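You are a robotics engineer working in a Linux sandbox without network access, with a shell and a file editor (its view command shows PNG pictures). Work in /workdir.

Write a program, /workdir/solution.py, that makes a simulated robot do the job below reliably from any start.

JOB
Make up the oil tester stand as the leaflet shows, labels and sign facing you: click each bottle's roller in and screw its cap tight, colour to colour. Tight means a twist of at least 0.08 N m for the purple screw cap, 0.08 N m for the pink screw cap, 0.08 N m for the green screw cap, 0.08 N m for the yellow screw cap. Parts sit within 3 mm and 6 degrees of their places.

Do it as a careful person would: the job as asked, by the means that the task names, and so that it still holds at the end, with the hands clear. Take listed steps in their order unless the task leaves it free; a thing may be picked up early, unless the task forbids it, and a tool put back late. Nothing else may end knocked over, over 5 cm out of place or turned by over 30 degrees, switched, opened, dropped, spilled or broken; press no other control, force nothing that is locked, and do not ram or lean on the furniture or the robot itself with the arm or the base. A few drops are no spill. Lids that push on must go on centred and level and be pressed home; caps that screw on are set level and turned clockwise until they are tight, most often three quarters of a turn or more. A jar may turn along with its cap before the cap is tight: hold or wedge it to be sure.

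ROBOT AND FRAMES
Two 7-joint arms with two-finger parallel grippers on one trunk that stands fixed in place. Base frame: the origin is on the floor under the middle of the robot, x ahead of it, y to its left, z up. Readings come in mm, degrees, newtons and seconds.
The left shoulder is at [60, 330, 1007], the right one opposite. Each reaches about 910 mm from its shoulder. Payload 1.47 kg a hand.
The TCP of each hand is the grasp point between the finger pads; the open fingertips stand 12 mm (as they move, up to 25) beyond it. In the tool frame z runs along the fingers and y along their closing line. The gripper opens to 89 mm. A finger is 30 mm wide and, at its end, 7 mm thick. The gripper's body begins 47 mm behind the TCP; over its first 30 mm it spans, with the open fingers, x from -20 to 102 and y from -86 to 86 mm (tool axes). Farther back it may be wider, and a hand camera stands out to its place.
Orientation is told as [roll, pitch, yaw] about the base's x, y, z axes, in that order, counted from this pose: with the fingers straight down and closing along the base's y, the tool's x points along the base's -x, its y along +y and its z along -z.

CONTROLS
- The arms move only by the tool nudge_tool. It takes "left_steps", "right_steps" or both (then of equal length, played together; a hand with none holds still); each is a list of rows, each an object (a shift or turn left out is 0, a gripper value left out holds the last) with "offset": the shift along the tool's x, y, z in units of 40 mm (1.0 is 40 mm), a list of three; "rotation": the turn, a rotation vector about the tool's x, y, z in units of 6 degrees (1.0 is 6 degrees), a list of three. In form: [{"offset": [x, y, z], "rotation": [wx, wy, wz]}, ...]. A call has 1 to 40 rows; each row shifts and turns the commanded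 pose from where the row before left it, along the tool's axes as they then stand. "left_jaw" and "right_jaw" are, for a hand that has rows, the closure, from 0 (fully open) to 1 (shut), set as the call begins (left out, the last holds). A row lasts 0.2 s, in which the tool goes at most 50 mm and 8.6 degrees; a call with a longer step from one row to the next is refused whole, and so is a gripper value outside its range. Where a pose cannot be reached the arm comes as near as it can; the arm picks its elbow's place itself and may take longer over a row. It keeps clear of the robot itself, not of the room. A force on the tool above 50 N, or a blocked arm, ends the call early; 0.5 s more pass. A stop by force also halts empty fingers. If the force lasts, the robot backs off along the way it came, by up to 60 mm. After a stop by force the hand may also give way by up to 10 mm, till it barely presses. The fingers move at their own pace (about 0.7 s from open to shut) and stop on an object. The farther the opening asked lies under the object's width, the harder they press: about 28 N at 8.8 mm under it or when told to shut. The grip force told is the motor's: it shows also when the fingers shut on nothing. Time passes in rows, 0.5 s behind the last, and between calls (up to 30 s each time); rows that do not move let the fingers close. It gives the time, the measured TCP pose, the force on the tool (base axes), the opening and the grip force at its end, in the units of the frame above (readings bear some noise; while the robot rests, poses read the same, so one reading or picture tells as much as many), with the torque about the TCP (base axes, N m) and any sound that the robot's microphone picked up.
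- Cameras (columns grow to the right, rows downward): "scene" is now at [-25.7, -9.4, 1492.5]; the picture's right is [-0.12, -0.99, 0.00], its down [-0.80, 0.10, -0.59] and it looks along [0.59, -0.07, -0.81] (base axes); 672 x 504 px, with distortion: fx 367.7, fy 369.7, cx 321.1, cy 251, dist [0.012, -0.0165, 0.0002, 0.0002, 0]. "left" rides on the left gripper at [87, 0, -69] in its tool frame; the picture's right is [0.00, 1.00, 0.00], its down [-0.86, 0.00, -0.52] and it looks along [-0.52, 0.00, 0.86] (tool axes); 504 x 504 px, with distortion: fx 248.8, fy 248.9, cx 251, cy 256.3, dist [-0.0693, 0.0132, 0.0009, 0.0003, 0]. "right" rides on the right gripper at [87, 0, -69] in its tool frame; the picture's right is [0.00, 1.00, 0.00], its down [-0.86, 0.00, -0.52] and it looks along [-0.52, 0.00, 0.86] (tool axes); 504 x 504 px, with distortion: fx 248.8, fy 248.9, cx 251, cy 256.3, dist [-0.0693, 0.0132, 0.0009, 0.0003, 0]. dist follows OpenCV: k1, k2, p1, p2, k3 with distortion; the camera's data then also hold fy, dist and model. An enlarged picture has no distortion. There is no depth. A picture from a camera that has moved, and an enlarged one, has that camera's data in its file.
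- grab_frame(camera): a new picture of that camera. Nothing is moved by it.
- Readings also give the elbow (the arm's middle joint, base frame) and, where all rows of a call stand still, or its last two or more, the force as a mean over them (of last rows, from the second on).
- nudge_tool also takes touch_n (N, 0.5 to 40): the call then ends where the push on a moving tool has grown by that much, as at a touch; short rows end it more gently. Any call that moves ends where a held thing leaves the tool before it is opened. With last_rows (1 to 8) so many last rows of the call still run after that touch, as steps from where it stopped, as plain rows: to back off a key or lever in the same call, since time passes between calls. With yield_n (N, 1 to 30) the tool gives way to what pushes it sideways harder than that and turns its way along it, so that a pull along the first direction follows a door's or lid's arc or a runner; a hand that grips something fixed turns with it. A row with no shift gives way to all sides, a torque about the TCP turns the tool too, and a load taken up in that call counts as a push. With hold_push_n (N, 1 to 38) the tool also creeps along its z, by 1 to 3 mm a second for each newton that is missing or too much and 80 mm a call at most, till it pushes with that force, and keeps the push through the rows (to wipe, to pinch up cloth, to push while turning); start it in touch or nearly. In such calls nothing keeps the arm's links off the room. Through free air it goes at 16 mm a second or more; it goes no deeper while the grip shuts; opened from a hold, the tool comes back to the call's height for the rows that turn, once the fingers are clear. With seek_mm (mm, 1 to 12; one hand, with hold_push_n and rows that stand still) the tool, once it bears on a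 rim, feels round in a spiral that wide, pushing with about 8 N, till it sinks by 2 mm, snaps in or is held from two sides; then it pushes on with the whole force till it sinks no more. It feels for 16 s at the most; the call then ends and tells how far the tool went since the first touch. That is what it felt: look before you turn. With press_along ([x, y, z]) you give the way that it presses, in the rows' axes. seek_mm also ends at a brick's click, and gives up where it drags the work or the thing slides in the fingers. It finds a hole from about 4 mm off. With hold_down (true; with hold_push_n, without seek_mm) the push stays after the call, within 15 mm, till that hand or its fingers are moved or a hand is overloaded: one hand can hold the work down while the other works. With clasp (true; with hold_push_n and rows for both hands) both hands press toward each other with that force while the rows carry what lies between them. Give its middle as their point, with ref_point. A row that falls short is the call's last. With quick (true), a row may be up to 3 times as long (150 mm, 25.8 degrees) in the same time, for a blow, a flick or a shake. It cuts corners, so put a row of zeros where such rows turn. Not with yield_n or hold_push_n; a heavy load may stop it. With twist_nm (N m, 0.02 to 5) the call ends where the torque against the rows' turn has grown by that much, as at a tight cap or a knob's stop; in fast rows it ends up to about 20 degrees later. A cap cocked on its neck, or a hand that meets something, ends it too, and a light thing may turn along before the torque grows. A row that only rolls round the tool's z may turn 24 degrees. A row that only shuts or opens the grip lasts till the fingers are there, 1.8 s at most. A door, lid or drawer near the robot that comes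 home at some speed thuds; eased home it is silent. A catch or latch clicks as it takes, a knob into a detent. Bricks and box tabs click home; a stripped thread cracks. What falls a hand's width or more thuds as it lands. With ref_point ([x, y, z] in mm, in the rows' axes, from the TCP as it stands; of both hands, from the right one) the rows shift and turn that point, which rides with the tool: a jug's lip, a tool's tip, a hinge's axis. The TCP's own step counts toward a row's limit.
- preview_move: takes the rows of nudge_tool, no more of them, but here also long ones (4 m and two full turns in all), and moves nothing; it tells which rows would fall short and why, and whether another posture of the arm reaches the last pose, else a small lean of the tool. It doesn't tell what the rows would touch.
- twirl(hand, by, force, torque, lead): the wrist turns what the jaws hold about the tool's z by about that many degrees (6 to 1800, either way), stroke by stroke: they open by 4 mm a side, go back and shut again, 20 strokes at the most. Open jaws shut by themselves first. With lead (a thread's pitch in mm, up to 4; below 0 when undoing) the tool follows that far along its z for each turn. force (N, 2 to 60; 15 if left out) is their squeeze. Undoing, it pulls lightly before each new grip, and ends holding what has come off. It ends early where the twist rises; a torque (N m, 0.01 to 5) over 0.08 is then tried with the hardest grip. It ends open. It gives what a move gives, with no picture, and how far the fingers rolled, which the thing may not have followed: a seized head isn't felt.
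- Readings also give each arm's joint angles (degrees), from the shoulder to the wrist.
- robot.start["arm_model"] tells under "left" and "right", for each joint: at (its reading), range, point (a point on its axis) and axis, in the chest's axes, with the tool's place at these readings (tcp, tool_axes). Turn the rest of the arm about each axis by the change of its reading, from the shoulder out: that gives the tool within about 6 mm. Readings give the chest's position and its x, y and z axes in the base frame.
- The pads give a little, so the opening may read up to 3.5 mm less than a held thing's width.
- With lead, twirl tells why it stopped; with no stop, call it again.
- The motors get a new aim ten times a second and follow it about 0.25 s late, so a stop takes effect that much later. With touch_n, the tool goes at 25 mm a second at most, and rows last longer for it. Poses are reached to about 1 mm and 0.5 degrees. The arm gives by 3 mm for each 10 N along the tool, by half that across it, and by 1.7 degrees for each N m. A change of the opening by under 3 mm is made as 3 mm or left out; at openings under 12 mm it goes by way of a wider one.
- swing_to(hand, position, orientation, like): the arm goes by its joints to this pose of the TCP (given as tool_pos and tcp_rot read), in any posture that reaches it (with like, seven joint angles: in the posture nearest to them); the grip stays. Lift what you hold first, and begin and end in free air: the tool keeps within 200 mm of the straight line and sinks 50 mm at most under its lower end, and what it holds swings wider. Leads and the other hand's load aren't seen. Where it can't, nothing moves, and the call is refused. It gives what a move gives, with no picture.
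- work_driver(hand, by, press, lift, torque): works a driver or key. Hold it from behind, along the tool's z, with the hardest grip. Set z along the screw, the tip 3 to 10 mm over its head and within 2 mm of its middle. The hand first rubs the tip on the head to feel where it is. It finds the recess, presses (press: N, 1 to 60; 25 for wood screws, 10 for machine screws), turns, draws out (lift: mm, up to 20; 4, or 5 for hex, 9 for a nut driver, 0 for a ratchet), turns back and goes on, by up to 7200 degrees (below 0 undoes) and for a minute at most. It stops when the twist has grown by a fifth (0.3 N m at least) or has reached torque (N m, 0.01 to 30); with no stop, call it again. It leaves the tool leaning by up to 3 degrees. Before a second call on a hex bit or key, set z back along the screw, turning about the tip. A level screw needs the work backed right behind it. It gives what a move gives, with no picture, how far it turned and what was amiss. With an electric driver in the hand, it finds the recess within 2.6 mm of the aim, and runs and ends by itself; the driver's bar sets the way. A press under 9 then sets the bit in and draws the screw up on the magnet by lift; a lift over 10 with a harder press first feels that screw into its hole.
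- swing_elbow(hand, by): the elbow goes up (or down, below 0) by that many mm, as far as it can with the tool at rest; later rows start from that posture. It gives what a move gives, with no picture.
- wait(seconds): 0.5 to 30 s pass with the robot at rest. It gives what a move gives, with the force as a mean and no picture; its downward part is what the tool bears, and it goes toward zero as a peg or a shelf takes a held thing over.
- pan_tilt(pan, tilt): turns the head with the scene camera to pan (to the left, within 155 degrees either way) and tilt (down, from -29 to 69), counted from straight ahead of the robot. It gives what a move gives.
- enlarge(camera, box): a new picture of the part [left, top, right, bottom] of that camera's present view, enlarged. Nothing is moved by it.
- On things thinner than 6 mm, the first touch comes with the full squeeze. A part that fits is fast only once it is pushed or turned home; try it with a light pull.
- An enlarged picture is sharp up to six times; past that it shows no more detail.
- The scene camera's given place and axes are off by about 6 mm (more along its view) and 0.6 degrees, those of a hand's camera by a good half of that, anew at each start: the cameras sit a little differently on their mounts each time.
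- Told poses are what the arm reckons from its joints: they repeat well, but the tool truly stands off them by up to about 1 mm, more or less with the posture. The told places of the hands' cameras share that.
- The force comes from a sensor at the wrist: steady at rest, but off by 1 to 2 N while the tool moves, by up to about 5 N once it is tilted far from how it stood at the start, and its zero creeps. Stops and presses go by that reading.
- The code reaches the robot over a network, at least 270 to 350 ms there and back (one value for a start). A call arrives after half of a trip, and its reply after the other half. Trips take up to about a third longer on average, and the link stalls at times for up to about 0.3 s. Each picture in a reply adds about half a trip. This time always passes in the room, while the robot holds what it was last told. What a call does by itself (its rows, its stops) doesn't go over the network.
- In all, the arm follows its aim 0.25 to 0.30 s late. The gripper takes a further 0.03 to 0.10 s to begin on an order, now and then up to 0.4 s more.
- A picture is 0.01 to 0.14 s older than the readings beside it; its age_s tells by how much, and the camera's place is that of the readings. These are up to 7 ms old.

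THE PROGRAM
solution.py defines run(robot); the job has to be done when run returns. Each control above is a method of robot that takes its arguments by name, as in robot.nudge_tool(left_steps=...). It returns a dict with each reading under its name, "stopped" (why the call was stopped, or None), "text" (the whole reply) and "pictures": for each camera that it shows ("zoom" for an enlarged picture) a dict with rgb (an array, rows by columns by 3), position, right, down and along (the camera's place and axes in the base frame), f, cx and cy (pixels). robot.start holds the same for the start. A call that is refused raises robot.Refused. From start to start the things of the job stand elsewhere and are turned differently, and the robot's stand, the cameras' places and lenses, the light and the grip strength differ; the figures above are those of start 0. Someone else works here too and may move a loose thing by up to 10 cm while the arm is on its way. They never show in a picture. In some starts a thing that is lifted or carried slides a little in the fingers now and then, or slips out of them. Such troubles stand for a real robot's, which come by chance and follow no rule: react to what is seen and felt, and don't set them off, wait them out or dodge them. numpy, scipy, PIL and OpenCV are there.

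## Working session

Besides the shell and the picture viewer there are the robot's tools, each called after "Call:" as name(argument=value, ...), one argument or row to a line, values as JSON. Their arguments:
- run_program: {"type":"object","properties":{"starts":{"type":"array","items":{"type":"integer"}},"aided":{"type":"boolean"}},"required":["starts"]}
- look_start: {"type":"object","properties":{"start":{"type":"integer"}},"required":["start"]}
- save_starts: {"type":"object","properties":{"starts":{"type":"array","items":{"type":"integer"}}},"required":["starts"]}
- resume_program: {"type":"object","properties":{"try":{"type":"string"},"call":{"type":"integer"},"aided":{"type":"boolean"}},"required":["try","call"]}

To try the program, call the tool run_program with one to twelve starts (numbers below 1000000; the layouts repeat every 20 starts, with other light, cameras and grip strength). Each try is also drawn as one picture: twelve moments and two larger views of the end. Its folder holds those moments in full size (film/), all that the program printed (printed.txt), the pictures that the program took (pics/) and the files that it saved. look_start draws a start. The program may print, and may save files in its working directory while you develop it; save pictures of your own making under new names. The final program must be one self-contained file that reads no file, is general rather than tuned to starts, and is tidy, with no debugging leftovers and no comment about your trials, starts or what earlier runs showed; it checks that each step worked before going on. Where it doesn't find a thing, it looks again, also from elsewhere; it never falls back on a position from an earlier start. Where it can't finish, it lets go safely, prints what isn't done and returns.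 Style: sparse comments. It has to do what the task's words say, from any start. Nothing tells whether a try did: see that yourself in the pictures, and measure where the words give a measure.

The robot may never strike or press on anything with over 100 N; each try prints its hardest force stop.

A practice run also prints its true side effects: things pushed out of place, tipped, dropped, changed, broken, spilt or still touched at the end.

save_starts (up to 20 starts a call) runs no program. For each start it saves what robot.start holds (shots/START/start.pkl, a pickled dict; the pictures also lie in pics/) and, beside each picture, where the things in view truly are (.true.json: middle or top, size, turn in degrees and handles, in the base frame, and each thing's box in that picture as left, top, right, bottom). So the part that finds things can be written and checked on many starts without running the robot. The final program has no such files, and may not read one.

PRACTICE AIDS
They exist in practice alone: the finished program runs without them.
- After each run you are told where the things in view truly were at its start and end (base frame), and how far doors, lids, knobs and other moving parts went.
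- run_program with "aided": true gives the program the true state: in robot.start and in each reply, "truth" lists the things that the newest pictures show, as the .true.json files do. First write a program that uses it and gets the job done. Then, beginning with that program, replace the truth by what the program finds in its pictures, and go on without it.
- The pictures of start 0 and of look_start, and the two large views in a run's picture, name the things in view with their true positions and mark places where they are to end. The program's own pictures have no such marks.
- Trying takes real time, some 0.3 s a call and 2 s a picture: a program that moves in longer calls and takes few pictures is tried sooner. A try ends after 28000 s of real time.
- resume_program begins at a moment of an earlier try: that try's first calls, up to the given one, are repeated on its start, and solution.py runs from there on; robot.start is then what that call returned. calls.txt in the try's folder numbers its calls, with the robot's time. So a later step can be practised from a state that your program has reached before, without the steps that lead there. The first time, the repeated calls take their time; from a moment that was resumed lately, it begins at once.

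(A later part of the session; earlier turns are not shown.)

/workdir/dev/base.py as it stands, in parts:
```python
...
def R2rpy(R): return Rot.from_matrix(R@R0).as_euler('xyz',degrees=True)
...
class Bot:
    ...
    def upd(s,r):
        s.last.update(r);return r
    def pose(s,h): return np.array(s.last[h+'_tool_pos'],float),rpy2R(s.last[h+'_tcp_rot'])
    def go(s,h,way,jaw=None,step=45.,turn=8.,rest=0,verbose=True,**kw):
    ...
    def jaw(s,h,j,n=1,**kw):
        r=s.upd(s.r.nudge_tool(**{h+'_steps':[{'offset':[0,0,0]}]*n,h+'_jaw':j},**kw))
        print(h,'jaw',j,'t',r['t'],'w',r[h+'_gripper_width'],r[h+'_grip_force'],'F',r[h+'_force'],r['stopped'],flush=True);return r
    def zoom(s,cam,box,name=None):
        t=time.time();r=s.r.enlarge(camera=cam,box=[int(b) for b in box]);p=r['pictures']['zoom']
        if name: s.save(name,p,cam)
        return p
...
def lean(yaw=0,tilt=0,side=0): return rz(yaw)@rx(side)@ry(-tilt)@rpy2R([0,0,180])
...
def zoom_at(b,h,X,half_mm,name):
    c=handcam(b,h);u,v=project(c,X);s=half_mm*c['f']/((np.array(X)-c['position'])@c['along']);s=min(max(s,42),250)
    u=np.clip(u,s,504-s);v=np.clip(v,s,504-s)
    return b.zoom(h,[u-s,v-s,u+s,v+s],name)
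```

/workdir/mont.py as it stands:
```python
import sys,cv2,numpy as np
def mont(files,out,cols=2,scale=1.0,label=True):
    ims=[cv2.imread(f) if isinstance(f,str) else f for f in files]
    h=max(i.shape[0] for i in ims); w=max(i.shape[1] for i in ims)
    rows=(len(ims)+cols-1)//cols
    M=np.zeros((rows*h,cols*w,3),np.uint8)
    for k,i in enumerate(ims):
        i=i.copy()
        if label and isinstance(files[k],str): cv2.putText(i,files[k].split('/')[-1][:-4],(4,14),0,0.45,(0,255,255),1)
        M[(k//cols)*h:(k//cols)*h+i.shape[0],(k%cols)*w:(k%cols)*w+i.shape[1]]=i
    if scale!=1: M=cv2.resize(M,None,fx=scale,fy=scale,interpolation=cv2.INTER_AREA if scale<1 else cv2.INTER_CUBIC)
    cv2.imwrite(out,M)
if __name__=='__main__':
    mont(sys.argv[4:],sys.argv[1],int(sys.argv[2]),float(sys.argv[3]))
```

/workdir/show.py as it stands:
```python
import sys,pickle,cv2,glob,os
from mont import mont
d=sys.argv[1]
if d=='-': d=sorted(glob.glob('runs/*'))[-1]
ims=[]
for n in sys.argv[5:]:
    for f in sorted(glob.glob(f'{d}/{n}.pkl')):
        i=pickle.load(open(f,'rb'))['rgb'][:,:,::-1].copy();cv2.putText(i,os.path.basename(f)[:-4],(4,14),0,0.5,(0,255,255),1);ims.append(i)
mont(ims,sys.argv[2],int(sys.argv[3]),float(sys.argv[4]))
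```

View /workdir/pics/a.png

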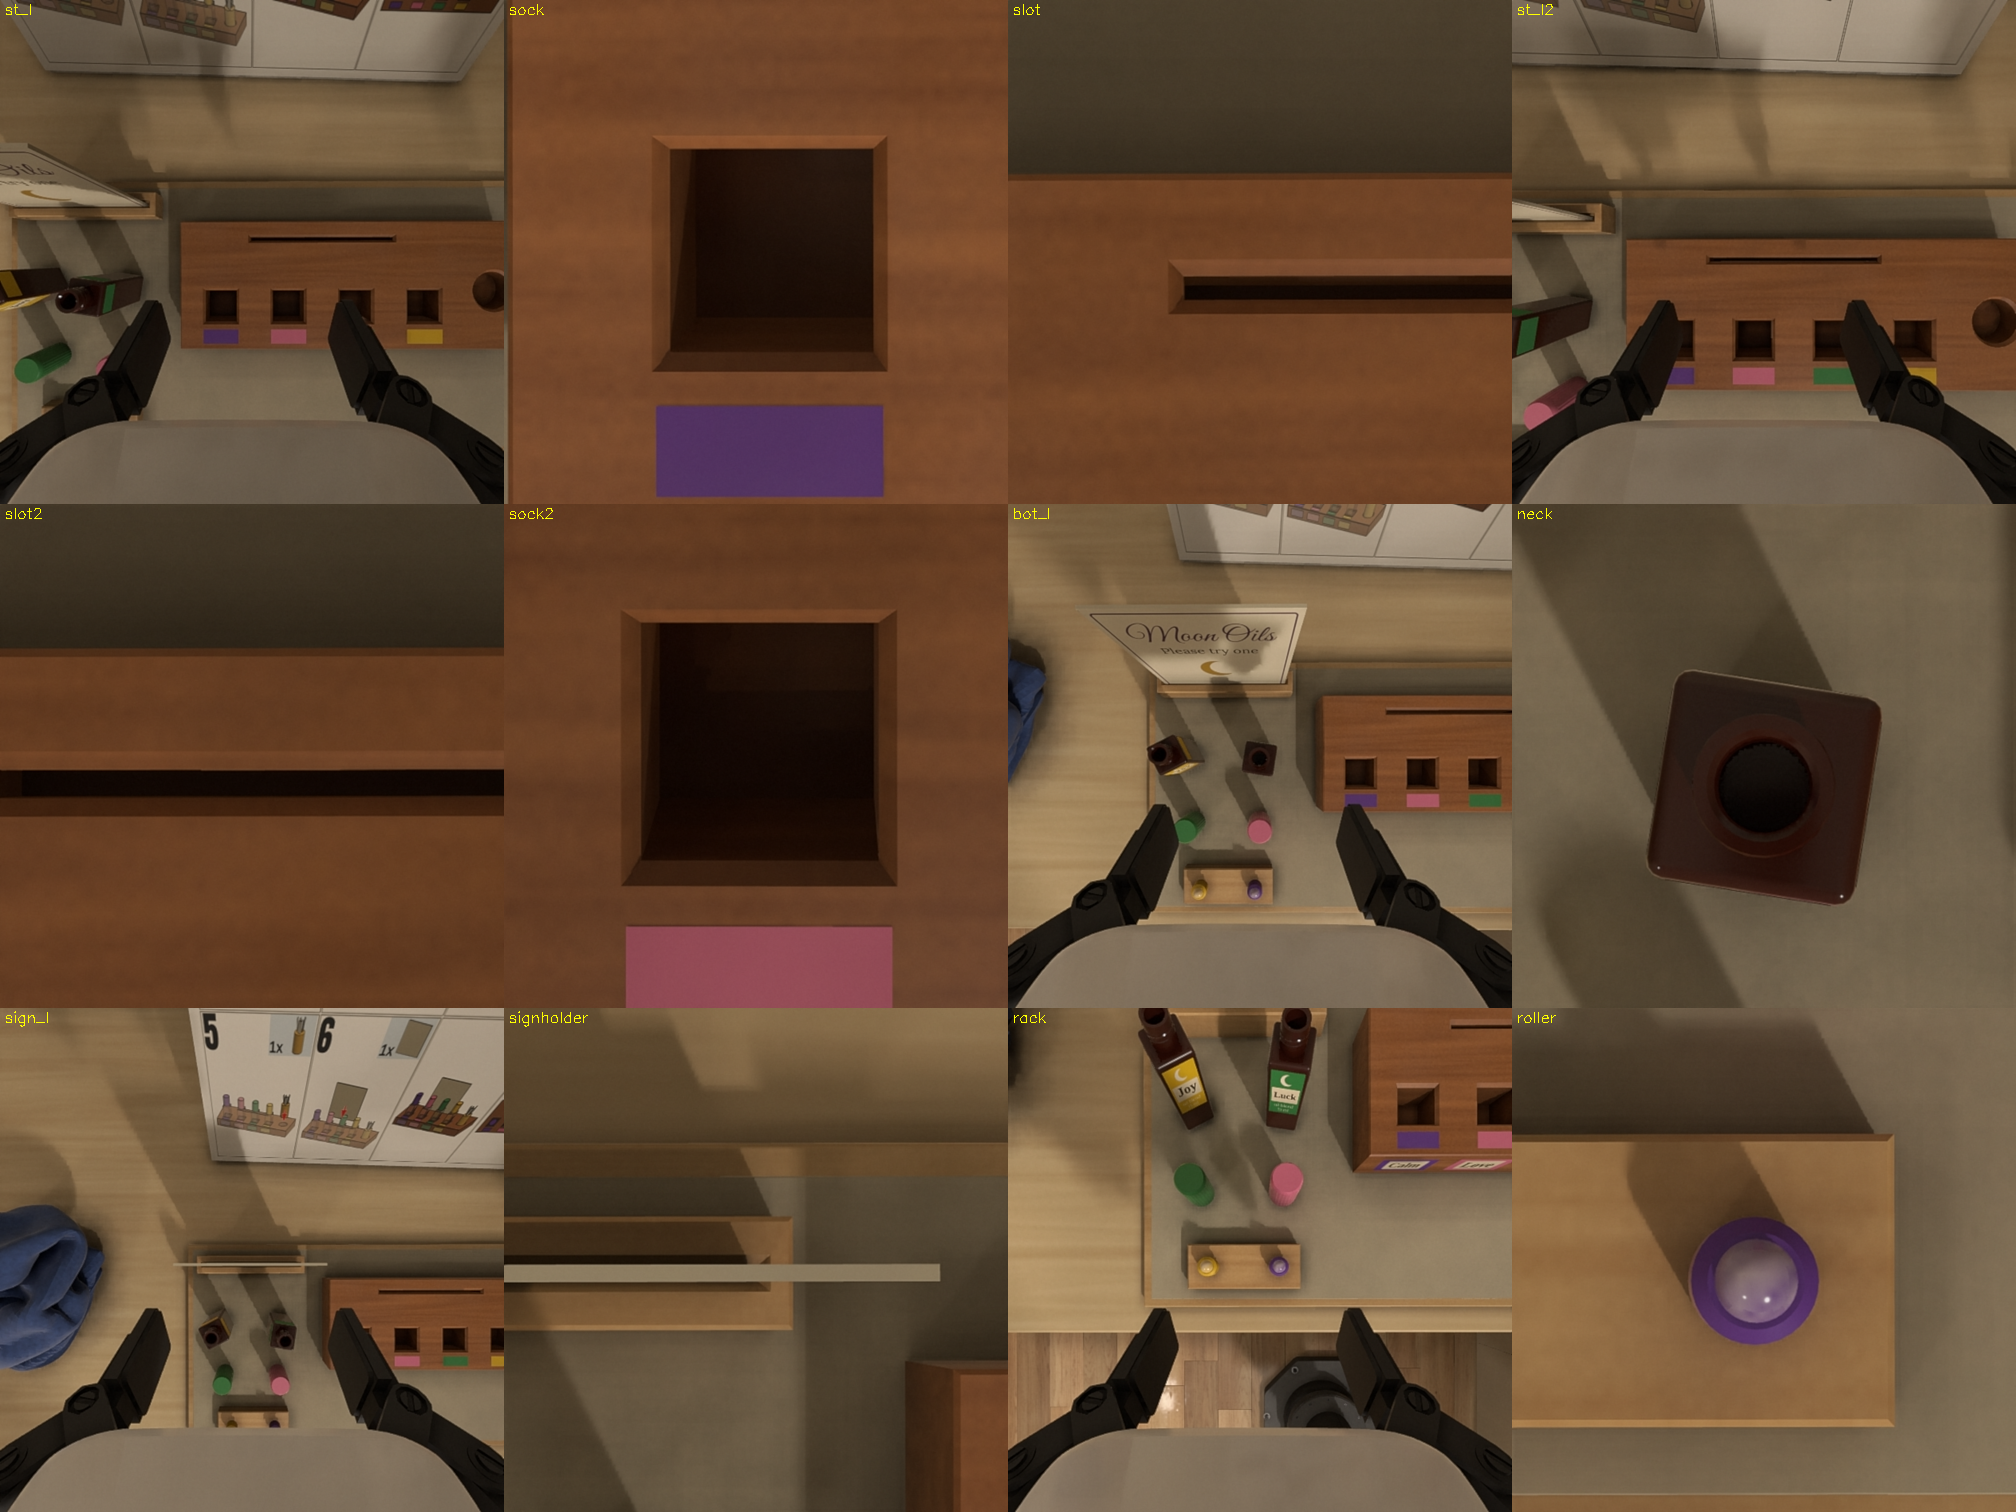

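View /workdir/pics/b.png

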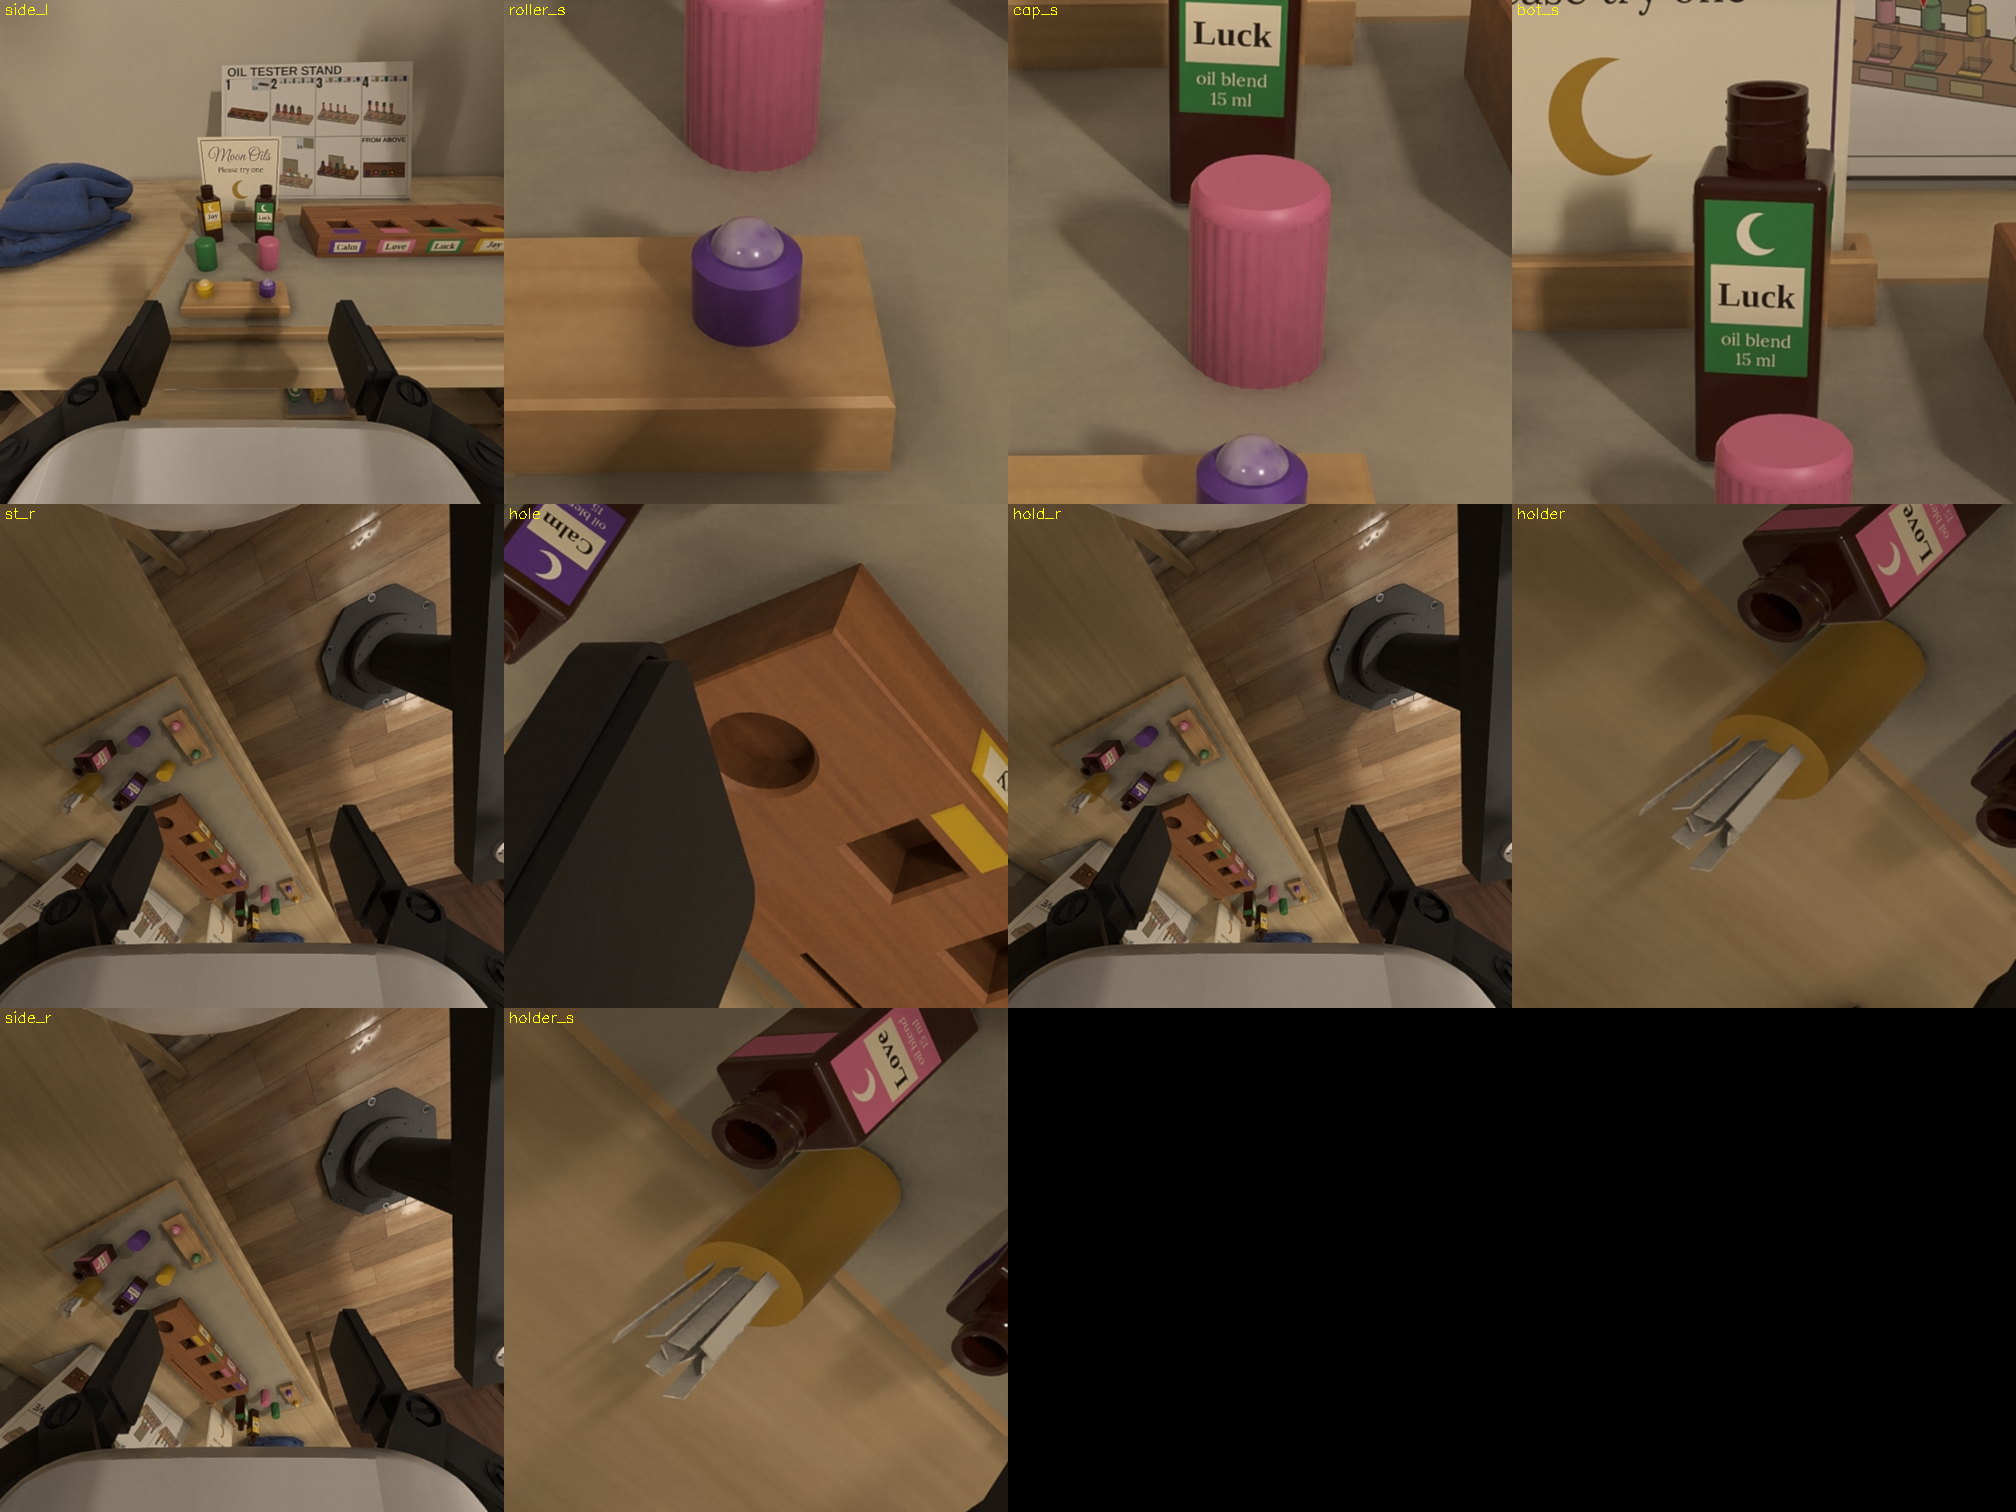

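```bash
cd /workdir; python3 - <<'EOF'
import pickle
for s in range(20):
    st=pickle.load(open(f'/workdir/shots/{s}/start.pkl','rb'))
    print(s,st['left_joint angles'],st['right_joint angles'],st['left_tcp_rot'],st['right_tcp_rot'],st['left_elbow'],st['right_elbow'])
EOF
cut -c1-260 runs/006_start3/printed.txt | head -3; cat runs/006_start3/pics/*zoom.json | head -c 1500
```

```text
0 [68.6, -38.0, -37.5, 119.6, -22.0, 92.0, -143.4] [-62.0, -16.5, 25.4, 109.2, 7.1, 85.8, 141.9] [0.0, 0.0, 0.0] [0.0, -0.1, 0.0] [36.0, 479.2, 1263.9] [61.9, -286.0, 1301.1]
1 [83.3, -45.1, -44.3, 119.4, -30.1, 95.4, -134.4] [-49.9, -16.0, 15.8, 116.4, 4.4, 79.0, 144.5] [0.2, -0.2, 0.0] [0.0, 0.0, -0.1] [75.0, 514.0, 1239.8] [50.1, -296.1, 1303.1]
2 [46.9, -25.0, -38.2, 122.5, -15.5, 78.1, -165.3] [36.9, -8.7, 3.6, 110.0, 0.6, 78.7, -139.6] [0.0, 0.0, 0.0] [0.0, 0.0, 0.0] [24.9, 415.1, 1290.0] [64.2, -323.0, 1305.1]
3 [27.7, -25.8, -18.9, 125.5, -8.3, 79.2, -168.0] [43.1, -8.5, -13.8, 110.7, -2.1, 77.6, -150.1] [0.0, 0.0, 0.0] [0.0, 0.0, 0.0] [-5.0, 384.1, 1291.9] [74.1, -334.1, 1304.0]
4 [-111.1, -28.6, 93.5, 104.3, 29.6, 75.8, 155.0] [36.0, -10.3, 3.4, 107.7, 0.6, 82.5, -140.9] [0.0, 0.0, -0.1] [0.0, -0.1, 0.1] [160.0, 214.8, 1262.9] [57.9, -328.0, 1305.0]
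5 [34.7, -14.5, -23.4, 124.1, -6.1, 69.4, -165.8] [17.8, 2.5, 11.5, 94.3, -0.6, 83.3, -150.7] [0.0, 0.0, 0.1] [-0.1, 0.0, 0.0] [49.9, 362.0, 1303.0] [118.0, -300.1, 1297.1]
6 [83.0, -44.7, -44.8, 120.5, -29.9, 94.0, -134.5] [-49.8, -15.9, 15.8, 114.6, 4.3, 80.7, 144.6] [0.1, -0.1, 0.0] [0.0, 0.0, 0.1] [75.0, 513.1, 1241.2] [49.9, -296.9, 1303.1]
7 [73.7, -25.0, -54.2, 122.4, -20.9, 74.0, -151.8] [29.8, 0.2, 3.9, 108.6, 0.0, 71.1, -146.3] [0.0, 0.0, 0.0] [0.0, 0.0, 0.0] [73.9, 434.1, 1285.1] [105.1, -300.2, 1300.1]
8 [81.3, -43.5, -47.2, 126.7, -30.5, 86.6, -134.7] [-50.1, -15.9, 16.4, 121.2, 4.6, 74.1, 144.4] [0.0, -0.1, 0.1] [0.0, 0.0, 0.0] [70.9, 510.0, 1243.9] [51.0, -296.2, 1302.9]
9 [80.0, -49.6, -43.9, 125.8, -31.9, 93.8, -134.3] [25.0, -3.3, 5.7, 115.9, 0.4, 67.4, -149.5] [0.0, 0.0, 0.0] [0.0, 0.0, 0.0] [61.1, 532.1, 1226.2] [90.0, -310.0, 1302.9]
10 [34.6, -15.1, -23.8, 126.3, -6.5, 67.7, -166.1] [36.7, -8.6, 3.6, 105.1, 0.5, 83.5, -139.8] [0.0, -0.1, -0.1] [-0.1, 0.1, 0.0] [46.9, 365.1, 1302.3] [65.0, -321.9, 1304.9]
11 [65.8, -44.6, -35.6, 122.5, -24.2, 95.7, -143.7] [-48.8, -15.9, 14.9, 117.8, 4.2, 77.6, 144.8] [0.0, 0.0, 0.0] [0.0, 0.0, -0.1] [16.0, 502.1, 1246.0] [49.1, -297.0, 1303.0]
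12 [73.0, -42.6, -39.2, 120.1, -25.5, 94.9, -140.3] [39.2, -12.7, -0.8, 111.6, -0.2, 81.0, -141.5] [0.0, 0.0, 0.0] [0.0, 0.0, 0.0] [42.9, 501.0, 1250.2] [50.0, -339.2, 1304.2]
13 [53.3, -29.7, -30.1, 128.8, -14.7, 77.9, -150.3] [37.5, -7.8, 3.6, 109.7, 0.5, 78.1, -139.0] [0.0, 0.1, 0.0] [0.0, 0.0, 0.0] [18.0, 430.1, 1284.1] [68.0, -320.1, 1303.9]
14 [52.7, -27.3, -43.1, 130.6, -19.3, 70.9, -160.4] [-49.9, -15.8, 15.7, 114.1, 4.3, 81.2, 144.6] [-0.1, -0.2, 0.1] [0.0, 0.0, -0.1] [28.0, 432.0, 1285.0] [51.0, -297.2, 1302.9]
15 [82.7, -48.6, -43.1, 120.6, -31.3, 97.8, -133.6] [-49.9, -15.4, 15.5, 110.1, 4.1, 84.8, 144.7] [0.0, -0.1, 0.1] [0.0, 0.0, 0.0] [71.1, 528.0, 1228.9] [52.1, -299.0, 1303.1]
16 [81.6, -45.7, -45.7, 124.8, -30.9, 90.6, -134.3] [26.3, -2.0, 5.5, 113.1, 0.2, 68.9, -148.2] [0.0, -0.1, 0.0] [0.0, 0.0, 0.0] [70.0, 516.9, 1238.0] [95.1, -307.1, 1302.0]
17 [-58.8, -36.9, 44.2, 127.7, 25.0, 81.5, 155.0] [29.2, -0.9, 3.9, 104.8, 0.0, 76.1, -147.0] [0.0, 0.1, -0.1] [0.0, 0.0, 0.1] [16.0, 187.1, 1264.0] [100.1, -304.0, 1301.0]
18 [78.1, -35.8, -43.3, 117.0, -23.6, 90.5, -139.4] [28.8, 1.8, 5.9, 109.0, -0.2, 69.1, -145.1] [-0.1, -0.1, 0.1] [0.1, -0.1, -0.2] [66.0, 475.1, 1267.2] [111.1, -295.9, 1298.1]
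19 [68.6, -38.5, -40.4, 128.2, -23.9, 83.6, -142.2] [-55.0, -16.4, 20.6, 120.6, 5.9, 74.9, 143.3] [-0.1, 0.0, 0.0] [-0.1, -0.1, 0.0] [36.0, 483.0, 1260.9] [55.0, -290.0, 1302.0]
left t 6.4 to [600. 300. 950.] err [-0.3 -0.6  0.5] rot err [ 0.17  0.2  -0.1 ] F [1.2, -0.3, -0.5] T [0.05, 0.13, 0.02] w 88.8 0.0 q [10.2, -1.3, -7.0, 134.3, -6.4, 16.3, 8.6] stop None pics [] real 1.7
right t 9.2 to [ 600. -300.  950.] err [-115.    51.5   65.4] rot err [  30.8    20.24 -111.64] F [0.1, 0.2, 0.1] T [-0.03, 0.01, 0.0] w 88.8 0.1 q [149.3, -106.6, -31.8, 109.3, -89.2, 149.5, -175.2] stop None pics [] real 1.1
left t 11.7 to [720. 100. 860.] err [ 0.7 -0.9  0.8] rot err [-0.  0. -0.] F [1.5, -0.1, -0.6] T [0.03, 0.15, 0.0] w 88.8 0.2 q [26.6, 35.4, -7.5, 97.4, -20.3, 19.5, 39.1] stop None pics [] real 0.6
{"position": [759.2, 98.4, 964.9], "right": [-0.0007, -1.0, -0.0017], "down": [-1.0, 0.0007, 0.0026], "along": [-0.0026, 0.0017, -1.0], "f": 225.7, "cx": 251.3, "cy": 257.4, "age_s": 0.038}{"position": [759.2, 98.5, 964.9], "right": [-0.0006, -1.0, -0.0016], "down": [-1.0, 0.0006, 0.0026], "along": [-0.0026, 0.0016, -1.0], "f": 1468.1, "cx": 462.0, "cy": -63.3, "age_s": 0.053}{"position": [759.2, 98.5, 965.0], "right": [-0.0006, -1.0, -0.0016], "down": [-1.0, 0.0006, 0.0025], "along": [-0.0025, 0.0016, -1.0], "f": 1480.5, "cx": 179.9, "cy": 410.2, "age_s": 0.036}{"position": [776.6, 59.9, 934.3], "right": [-0.0, -1.0, -0.001], "down": [-1.0, 0.0, 0.0012], "along": [-0.0012, 0.001, -1.0], "f": 225.7, "cx": 251.3, "cy": 257.4, "age_s": 0.045}{"position": [776.6, 59.9, 934.4], "right": [-0.0001, -1.0, -0.0008], "down": [-1.0, 0.0001, 0.0011], "along": [-0.0011, 0.0008, -1.0], "f": 1483.7, "cx": 348.2, "cy": 265.9, "age_s": 0.037}{"position": [776.6, 59.9, 934.4], "right": [-0.0001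, -1.0, -0.0008], "down": [-1.0, 0.0001, 0.0011], "along": [-0.0011, 0.0008, -1.0], "f": 1446.7, "cx": 317.6, "cy": -283.8, "age_s": 0.04}{"position": [727.9, 219.7, 983.8], "right": [0.0005, -1.0, -0.001], "down": [-1.0, -0.0005, 0.0009], "along": [-0.0009, 0.001, -1.0], "f": 225.7, "cx": 251.3, "cy": 257.4, "age_s": 0.029}{"position": [727.9, 219.7, 983.8], "right": [0.0006, -1.0, -0.001], "down": [-1.0, -0.0006, 0.0008], "along": [-0.0008, 0.001, -1.0], "f": 1485.3, "cx": 251.9, "cy": 302.1, "age_s":
```

```bash
cd /workdir; cat >> dev/base.py <<'EOF'
SIDE={'left':1,'right':-1}
def home(b):
    for h in ('left','right'):
        p,R=b.pose(h)
        b.go(h,[([430,300*SIDE[h],1060],None)],verbose=False)
    for h in ('left','right'):
        r=b.upd(b.r.swing_to(hand=h,position=[560,330*SIDE[h],1000],orientation=R2rpy(lean(0,15)).tolist(),like=[0,0,0,115,0,45,0]))
        print(h,r[h+'_joint angles'],r[h+'_tool_pos'],r[h+'_tcp_rot'],r['stopped'],r['t'])
EOF
cat > dev/e4.py <<'EOF'
def run(robot):
    b=Bot(robot);home(b)
    for h in ('left','right'):
        s=SIDE[h]
        b.go(h,[([660,20*s+10,880],lean(0,31))],rest=2,verbose=False)
        for j in (0,0.35,0.7):
            b.jaw(h,j,3)
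            w=b.last[h+'_gripper_width']
            b.zoom(h,[0,0,504,504],f'{h}_f{j}_all')
            p,R=b.pose(h)
            for k in (1,-1): zoom_at(b,h,p+R@[5,k*(w/2+6),-5],32,f'{h}_f{j}_{k}')
        b.jaw(h,0)
        for i,(x,y,z,yaw,t) in enumerate([(660,70,860,0,31),(700,70,920,0,31),(650,70,860,0,8),(680,70,880,-60,31),(680,70,880,60,35),(640,70,900,0,50),(660,70,880,-100,15),(660,70,880,100,15)]):
            b.go(h,[([x,y*s+10,z],lean(yaw*s,t))],rest=3,verbose=False)
            print(h,i,b.last[h+'_joint angles'],b.last['stopped'])
            b.zoom(h,[0,0,504,504],f'{h}_v{i}_all')
            zoom_at(b,h,[715,10+50*s,779],75,f'{h}_v{i}_z')
        b.go(h,[([660,70*s,950],lean(0,15)),([560,330*s,1000],None)],verbose=False)
EOF
cat dev/base.py dev/e4.py > solution.py
```

```text
(no output)
```

Call:
run_program(
  starts=[4,0],
)

```text
start 4: the program ran to its end; ended at 113 s after 82 calls; force stops 1, the hardest at 50 N; side effects: none; picture: runs/007_start4/film.png
truly, at the start (base frame, mm): calm blend bottle middle [732.0, -200.0, 787.0], turned -76.0 degrees; love blend bottle middle [735.0, -275.0, 787.0], turned -112.0 degrees; luck blend bottle middle [732.0, 220.0, 787.0], turned -99.0 degrees; joy blend bottle middle [735.0, 295.0, 787.0], turned -63.0 degrees; oil sign middle [809.0, 255.0, 813.0], turned -90.0 degrees; scent strip holder middle [802.0, -235.0, 788.0], turned 0.0 degrees; purple roller middle [602.0, 225.0, 764.0], turned 0.0 degrees; purple screw cap middle [665.0, -270.0, 766.0], turned 0.0 degrees; pink roller middle [602.0, -260.0, 764.0], turned 0.0 degrees; pink screw cap middle [665.0, 220.0, 766.0], turned 0.0 degrees; green roller middle [602.0, -205.0, 764.0], turned 0.0 degrees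; green screw cap middle [665.0, 290.0, 766.0], turned 0.0 degrees; yellow roller middle [602.0, 280.0, 764.0], turned 0.0 degrees; yellow screw cap middle [665.0, -200.0, 766.0], turned 0.0 degrees; moon t-shirt middle [785.0, 531.0, 775.0], its own corners (two of the hem, then the upper outer ends) [[810.0, 471.0, 741.0], [763.0, 522.0, 741.0], [797.0, 635.0, 742.0], [825.0, 555.0, 741.0]], the middle of its top edge [806.0, 547.0, 817.0], 17% lying open; oil work board middle [702.0, 10.0, 753.0], turned -90.0 degrees
truly, at the end (base frame, mm): calm blend bottle middle [732.0, -200.0, 787.0], turned -76.0 degrees; love blend bottle middle [735.0, -275.0, 787.0], turned -112.0 degrees; luck blend bottle middle [732.0, 220.0, 787.0], turned -99.0 degrees; joy blend bottle middle [735.0, 295.0, 787.0], turned -63.0 degrees; oil sign middle [809.0, 255.0, 813.0], turned -90.0 degrees; scent strip holder middle [802.0, -235.0, 788.0], turned 0.0 degrees; purple roller middle [602.0, 225.0, 764.0], turned 0.0 degrees; purple screw cap middle [665.0, -270.0, 766.0], turned 0.0 degrees; pink roller middle [602.0, -260.0, 764.0], turned 0.0 degrees; pink screw cap middle [665.0, 220.0, 766.0], turned 0.0 degrees; green roller middle [602.0, -205.0, 764.0], turned 0.0 degrees; green screw cap middle [665.0, 290.0, 766.0], turned 0.0 degrees; yellow roller middle [602.0, 280.0, 764.0], turned 0.0 degrees; yellow screw cap middle [665.0, -200.0, 766.0], turned 0.0 degrees; oil work board middle [702.0, 10.0, 753.0], turned -90.0 degrees; tester stand middle [737.0, 10.0, 764.0], turned -90.0 degrees
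left [-2.4, -6.0, 2.3, 122.9, 0.4, 48.0, -0.4] [559.9, 330.2, 1000.3] [0.0, 15.2, 180.0] None 7.6
right [2.9, -5.9, -2.8, 122.6, -0.7, 48.3, 0.6] [560.0, -330.4, 999.8] [0.2, 14.9, 179.9] None 11.9
left jaw 0 t 16.3 w 88.8 0.2 F [0.3, -0.9, 1.1] None
left jaw 0.35 t 19.6 w 57.9 0.1 F [0.2, -0.9, 0.9] None
left jaw 0.7 t 22.7 w 26.7 0.0 F [0.4, -0.6, 1.0] None
left jaw 0 t 25.5 w 88.8 0.0 F [0.5, -0.8, 1.0] None
left 0 [23.0, 27.5, 0.2, 108.3, -38.3, 19.3, 56.8] None
left 1 [18.3, 27.9, 5.4, 98.0, -30.2, 28.2, 45.6] None
left 2 [12.8, 34.5, 14.0, 89.9, -14.5, 49.9, 32.6] None
left 3 [-19.4, 38.9, 43.7, 100.4, -7.0, 27.5, -42.4] None
left 4 [50.8, 49.4, -29.4, 70.5, -14.2, 65.3, 97.1] None
left 5 [73.3, 32.4, -58.6, 116.6, -71.8, -4.1, 104.4] None
left 6 [-19.7, 54.4, 59.2, 77.8, -32.6, 65.9, -63.8] None
left 7 [12.0, 72.2, 52.6, 22.5, -43.4, 106.9, -157.1] None
right jaw 0 t 66.0 w 85.5 0.1 F [-18.3, -34.0, 9.3] None
right jaw 0.35 t 69.1 w 57.3 0.0 F [-25.4, -26.7, 13.8] None
right jaw 0.7 t 72.3 w 26.4 0.1 F [-26.0, -26.6, 14.1] None
right jaw 0 t 75.1 w 63.6 0.0 F [-0.3, -0.9, -0.6] stopped in row 1 (right hand): the force on the tool passed its limit at 50 N (the readings are from after the stop) (hand on the other arm); the commanded pose is now the measured one
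right 0 [27.2, 28.8, -1.9, 105.8, -36.6, 21.8, 57.7] None
right 1 [22.1, 29.5, 3.3, 95.1, -28.7, 29.9, 46.2] None
right 2 [16.2, 35.9, 12.0, 87.6, -13.4, 50.5, 33.5] None
right 3 [-14.9, 39.1, 41.1, 98.5, -7.1, 27.4, -40.2] None
right 4 [52.8, 50.3, -30.7, 69.9, -13.0, 64.0, 95.9] None
right 5 [72.1, 31.5, -53.9, 115.6, -65.2, 0.1, 98.4] None
right 6 [-14.6, 53.6, 54.9, 75.0, -29.3, 65.8, -63.7] None
right 7 [12.5, 72.2, 49.6, 22.6, -36.8, 104.0, -138.8] None

start 0: the program ran to its end; ended at 121 s after 82 calls; force stops 1, the hardest at 50 N; side effects: none; picture: runs/007_start0/film.png
truly, at the start (base frame, mm): calm blend bottle middle [732.0, -200.0, 787.0], turned -76.0 degrees; love blend bottle middle [735.0, -275.0, 787.0], turned -112.0 degrees; luck blend bottle middle [732.0, 220.0, 787.0], turned -99.0 degrees; joy blend bottle middle [735.0, 295.0, 787.0], turned -63.0 degrees; oil sign middle [809.0, 255.0, 813.0], turned -90.0 degrees; scent strip holder middle [802.0, -235.0, 788.0], turned 0.0 degrees; purple roller middle [602.0, 225.0, 764.0], turned 0.0 degrees; purple screw cap middle [665.0, -270.0, 766.0], turned 0.0 degrees; pink roller middle [602.0, -260.0, 764.0], turned 0.0 degrees; pink screw cap middle [665.0, 220.0, 766.0], turned 0.0 degrees; green roller middle [602.0, -205.0, 764.0], turned 0.0 degrees; green screw cap middle [665.0, 290.0, 766.0], turned 0.0 degrees; yellow roller middle [602.0, 280.0, 764.0], turned 0.0 degrees; yellow screw cap middle [665.0, -200.0, 766.0], turned 0.0 degrees; door middle [0.0, -672.0, 999.0], turned to 0.0 degrees (shut 0.0, open 100.0)
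truly, at the end (base frame, mm): calm blend bottle middle [732.0, -200.0, 787.0], turned -76.0 degrees; love blend bottle middle [735.0, -275.0, 787.0], turned -112.0 degrees; luck blend bottle middle [732.0, 220.0, 787.0], turned -99.0 degrees; joy blend bottle middle [735.0, 295.0, 787.0], turned -63.0 degrees; oil sign middle [809.0, 255.0, 813.0], turned -90.0 degrees; scent strip holder middle [802.0, -235.0, 788.0], turned 0.0 degrees; purple roller middle [602.0, 225.0, 764.0], turned 0.0 degrees; purple screw cap middle [665.0, -270.0, 766.0], turned 0.0 degrees; pink roller middle [602.0, -260.0, 764.0], turned 0.0 degrees; pink screw cap middle [665.0, 220.0, 766.0], turned 0.0 degrees; green roller middle [602.0, -205.0, 764.0], turned 0.0 degrees; green screw cap middle [665.0, 290.0, 766.0], turned 0.0 degrees; yellow roller middle [602.0, 280.0, 764.0], turned 0.0 degrees; yellow screw cap middle [665.0, -200.0, 766.0], turned 0.0 degrees; oil work board middle [702.0, 10.0, 753.0], turned -90.0 degrees; tester stand middle [737.0, 10.0, 764.0], turned -90.0 degrees
truly, parts that move: door turns from 0 (shut) to 100 (open) degrees: 0 at the start, 0 to 0 on the way, 0 at the end
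left [2.7, -6.0, -2.6, 122.8, -0.5, 48.1, 0.5] [559.8, 329.9, 999.8] [0.0, 15.1, -179.8] None 7.4
right [-3.7, -5.8, 3.6, 122.5, 0.6, 48.4, -0.4] [560.0, -329.7, 1000.1] [0.0, 14.9, -180.0] None 11.8
left jaw 0 t 16.3 w 88.9 0.0 F [0.9, -0.3, -0.6] None
left jaw 0.35 t 20.0 w 58.0 0.1 F [0.9, -0.5, -0.6] None
left jaw 0.7 t 23.6 w 26.8 0.1 F [0.9, -0.6, -0.5] None
left jaw 0 t 26.9 w 88.9 0.0 F [0.8, -0.5, -0.6] None
left 0 [24.9, 27.4, -1.9, 108.7, -36.8, 18.8, 55.7] None
left 1 [17.9, 27.9, 5.9, 98.0, -30.2, 28.2, 45.9] None
left 2 [12.6, 34.6, 14.2, 89.9, -15.0, 49.9, 32.8] None
left 3 [-19.5, 39.0, 43.8, 100.5, -7.5, 27.1, -41.7] None
left 4 [51.3, 49.7, -30.1, 70.5, -13.9, 65.2, 96.6] None
left 5 [73.2, 32.6, -58.7, 116.1, -74.4, -4.3, 107.3] None
left 6 [-19.1, 54.5, 58.7, 77.1, -32.3, 66.7, -63.8] None
left 7 [12.9, 73.1, 53.8, 20.6, -45.2, 108.0, -157.6] None
right jaw 0 t 69.8 w 86.1 0.0 F [-18.6, -33.2, 9.5] None
right jaw 0.35 t 73.3 w 57.7 0.0 F [-25.1, -25.4, 13.8] None
right jaw 0.7 t 77.1 w 26.5 0.0 F [-26.0, -25.4, 13.9] None
right jaw 0 t 80.6 w 85.5 0.0 F [-11.7, -25.1, -0.1] None
right 0 [22.6, 28.7, 4.7, 104.8, -40.4, 23.0, 59.5] None
right 1 [20.4, 28.9, 7.4, 102.2, -38.4, 26.0, 48.8] stopped in row 5 (right hand): the arm was blocked (hand on the other arm); the commanded pose is now the measured one
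right 2 [13.0, 35.3, 17.4, 88.6, -16.9, 50.5, 35.0] None
right 3 [-17.6, 40.6, 43.1, 97.9, -11.6, 28.1, -34.7] None
right 4 [48.3, 46.3, -23.6, 73.5, -19.5, 61.3, 96.9] None
right 5 [53.5, 29.1, -29.7, 106.1, -47.7, 26.2, 91.3] stopped in row 8 (right hand): the force on the tool passed its limit at 50 N (the readings are from after the stop) (hand on the other arm); the commanded pose is now the measured one
right 6 [-9.8, 48.6, 44.9, 75.7, -19.2, 63.4, -70.7] None
right 7 [14.6, 72.0, 43.0, 21.1, -32.3, 104.2, -142.8] None
```

```bash
cd /workdir; ls runs; python3 show.py - pics/a.png 4 1 'left_f0_*' 'left_f0.35_1' 'right_f0.35_*' right_f0.7_1; python3 -c "
import cv2,numpy as np
i=cv2.imread('pics/a.png');cv2.imwrite('pics/a.png',(255*(i/255.)**0.5).astype('uint8'))"; python3 show.py - pics/b.png 4 0.8 'left_v*all' 'right_v*z'
```

```text
002_start1
003_start0
004_start0
005_start0
006_start3
007_start0
007_start4
```

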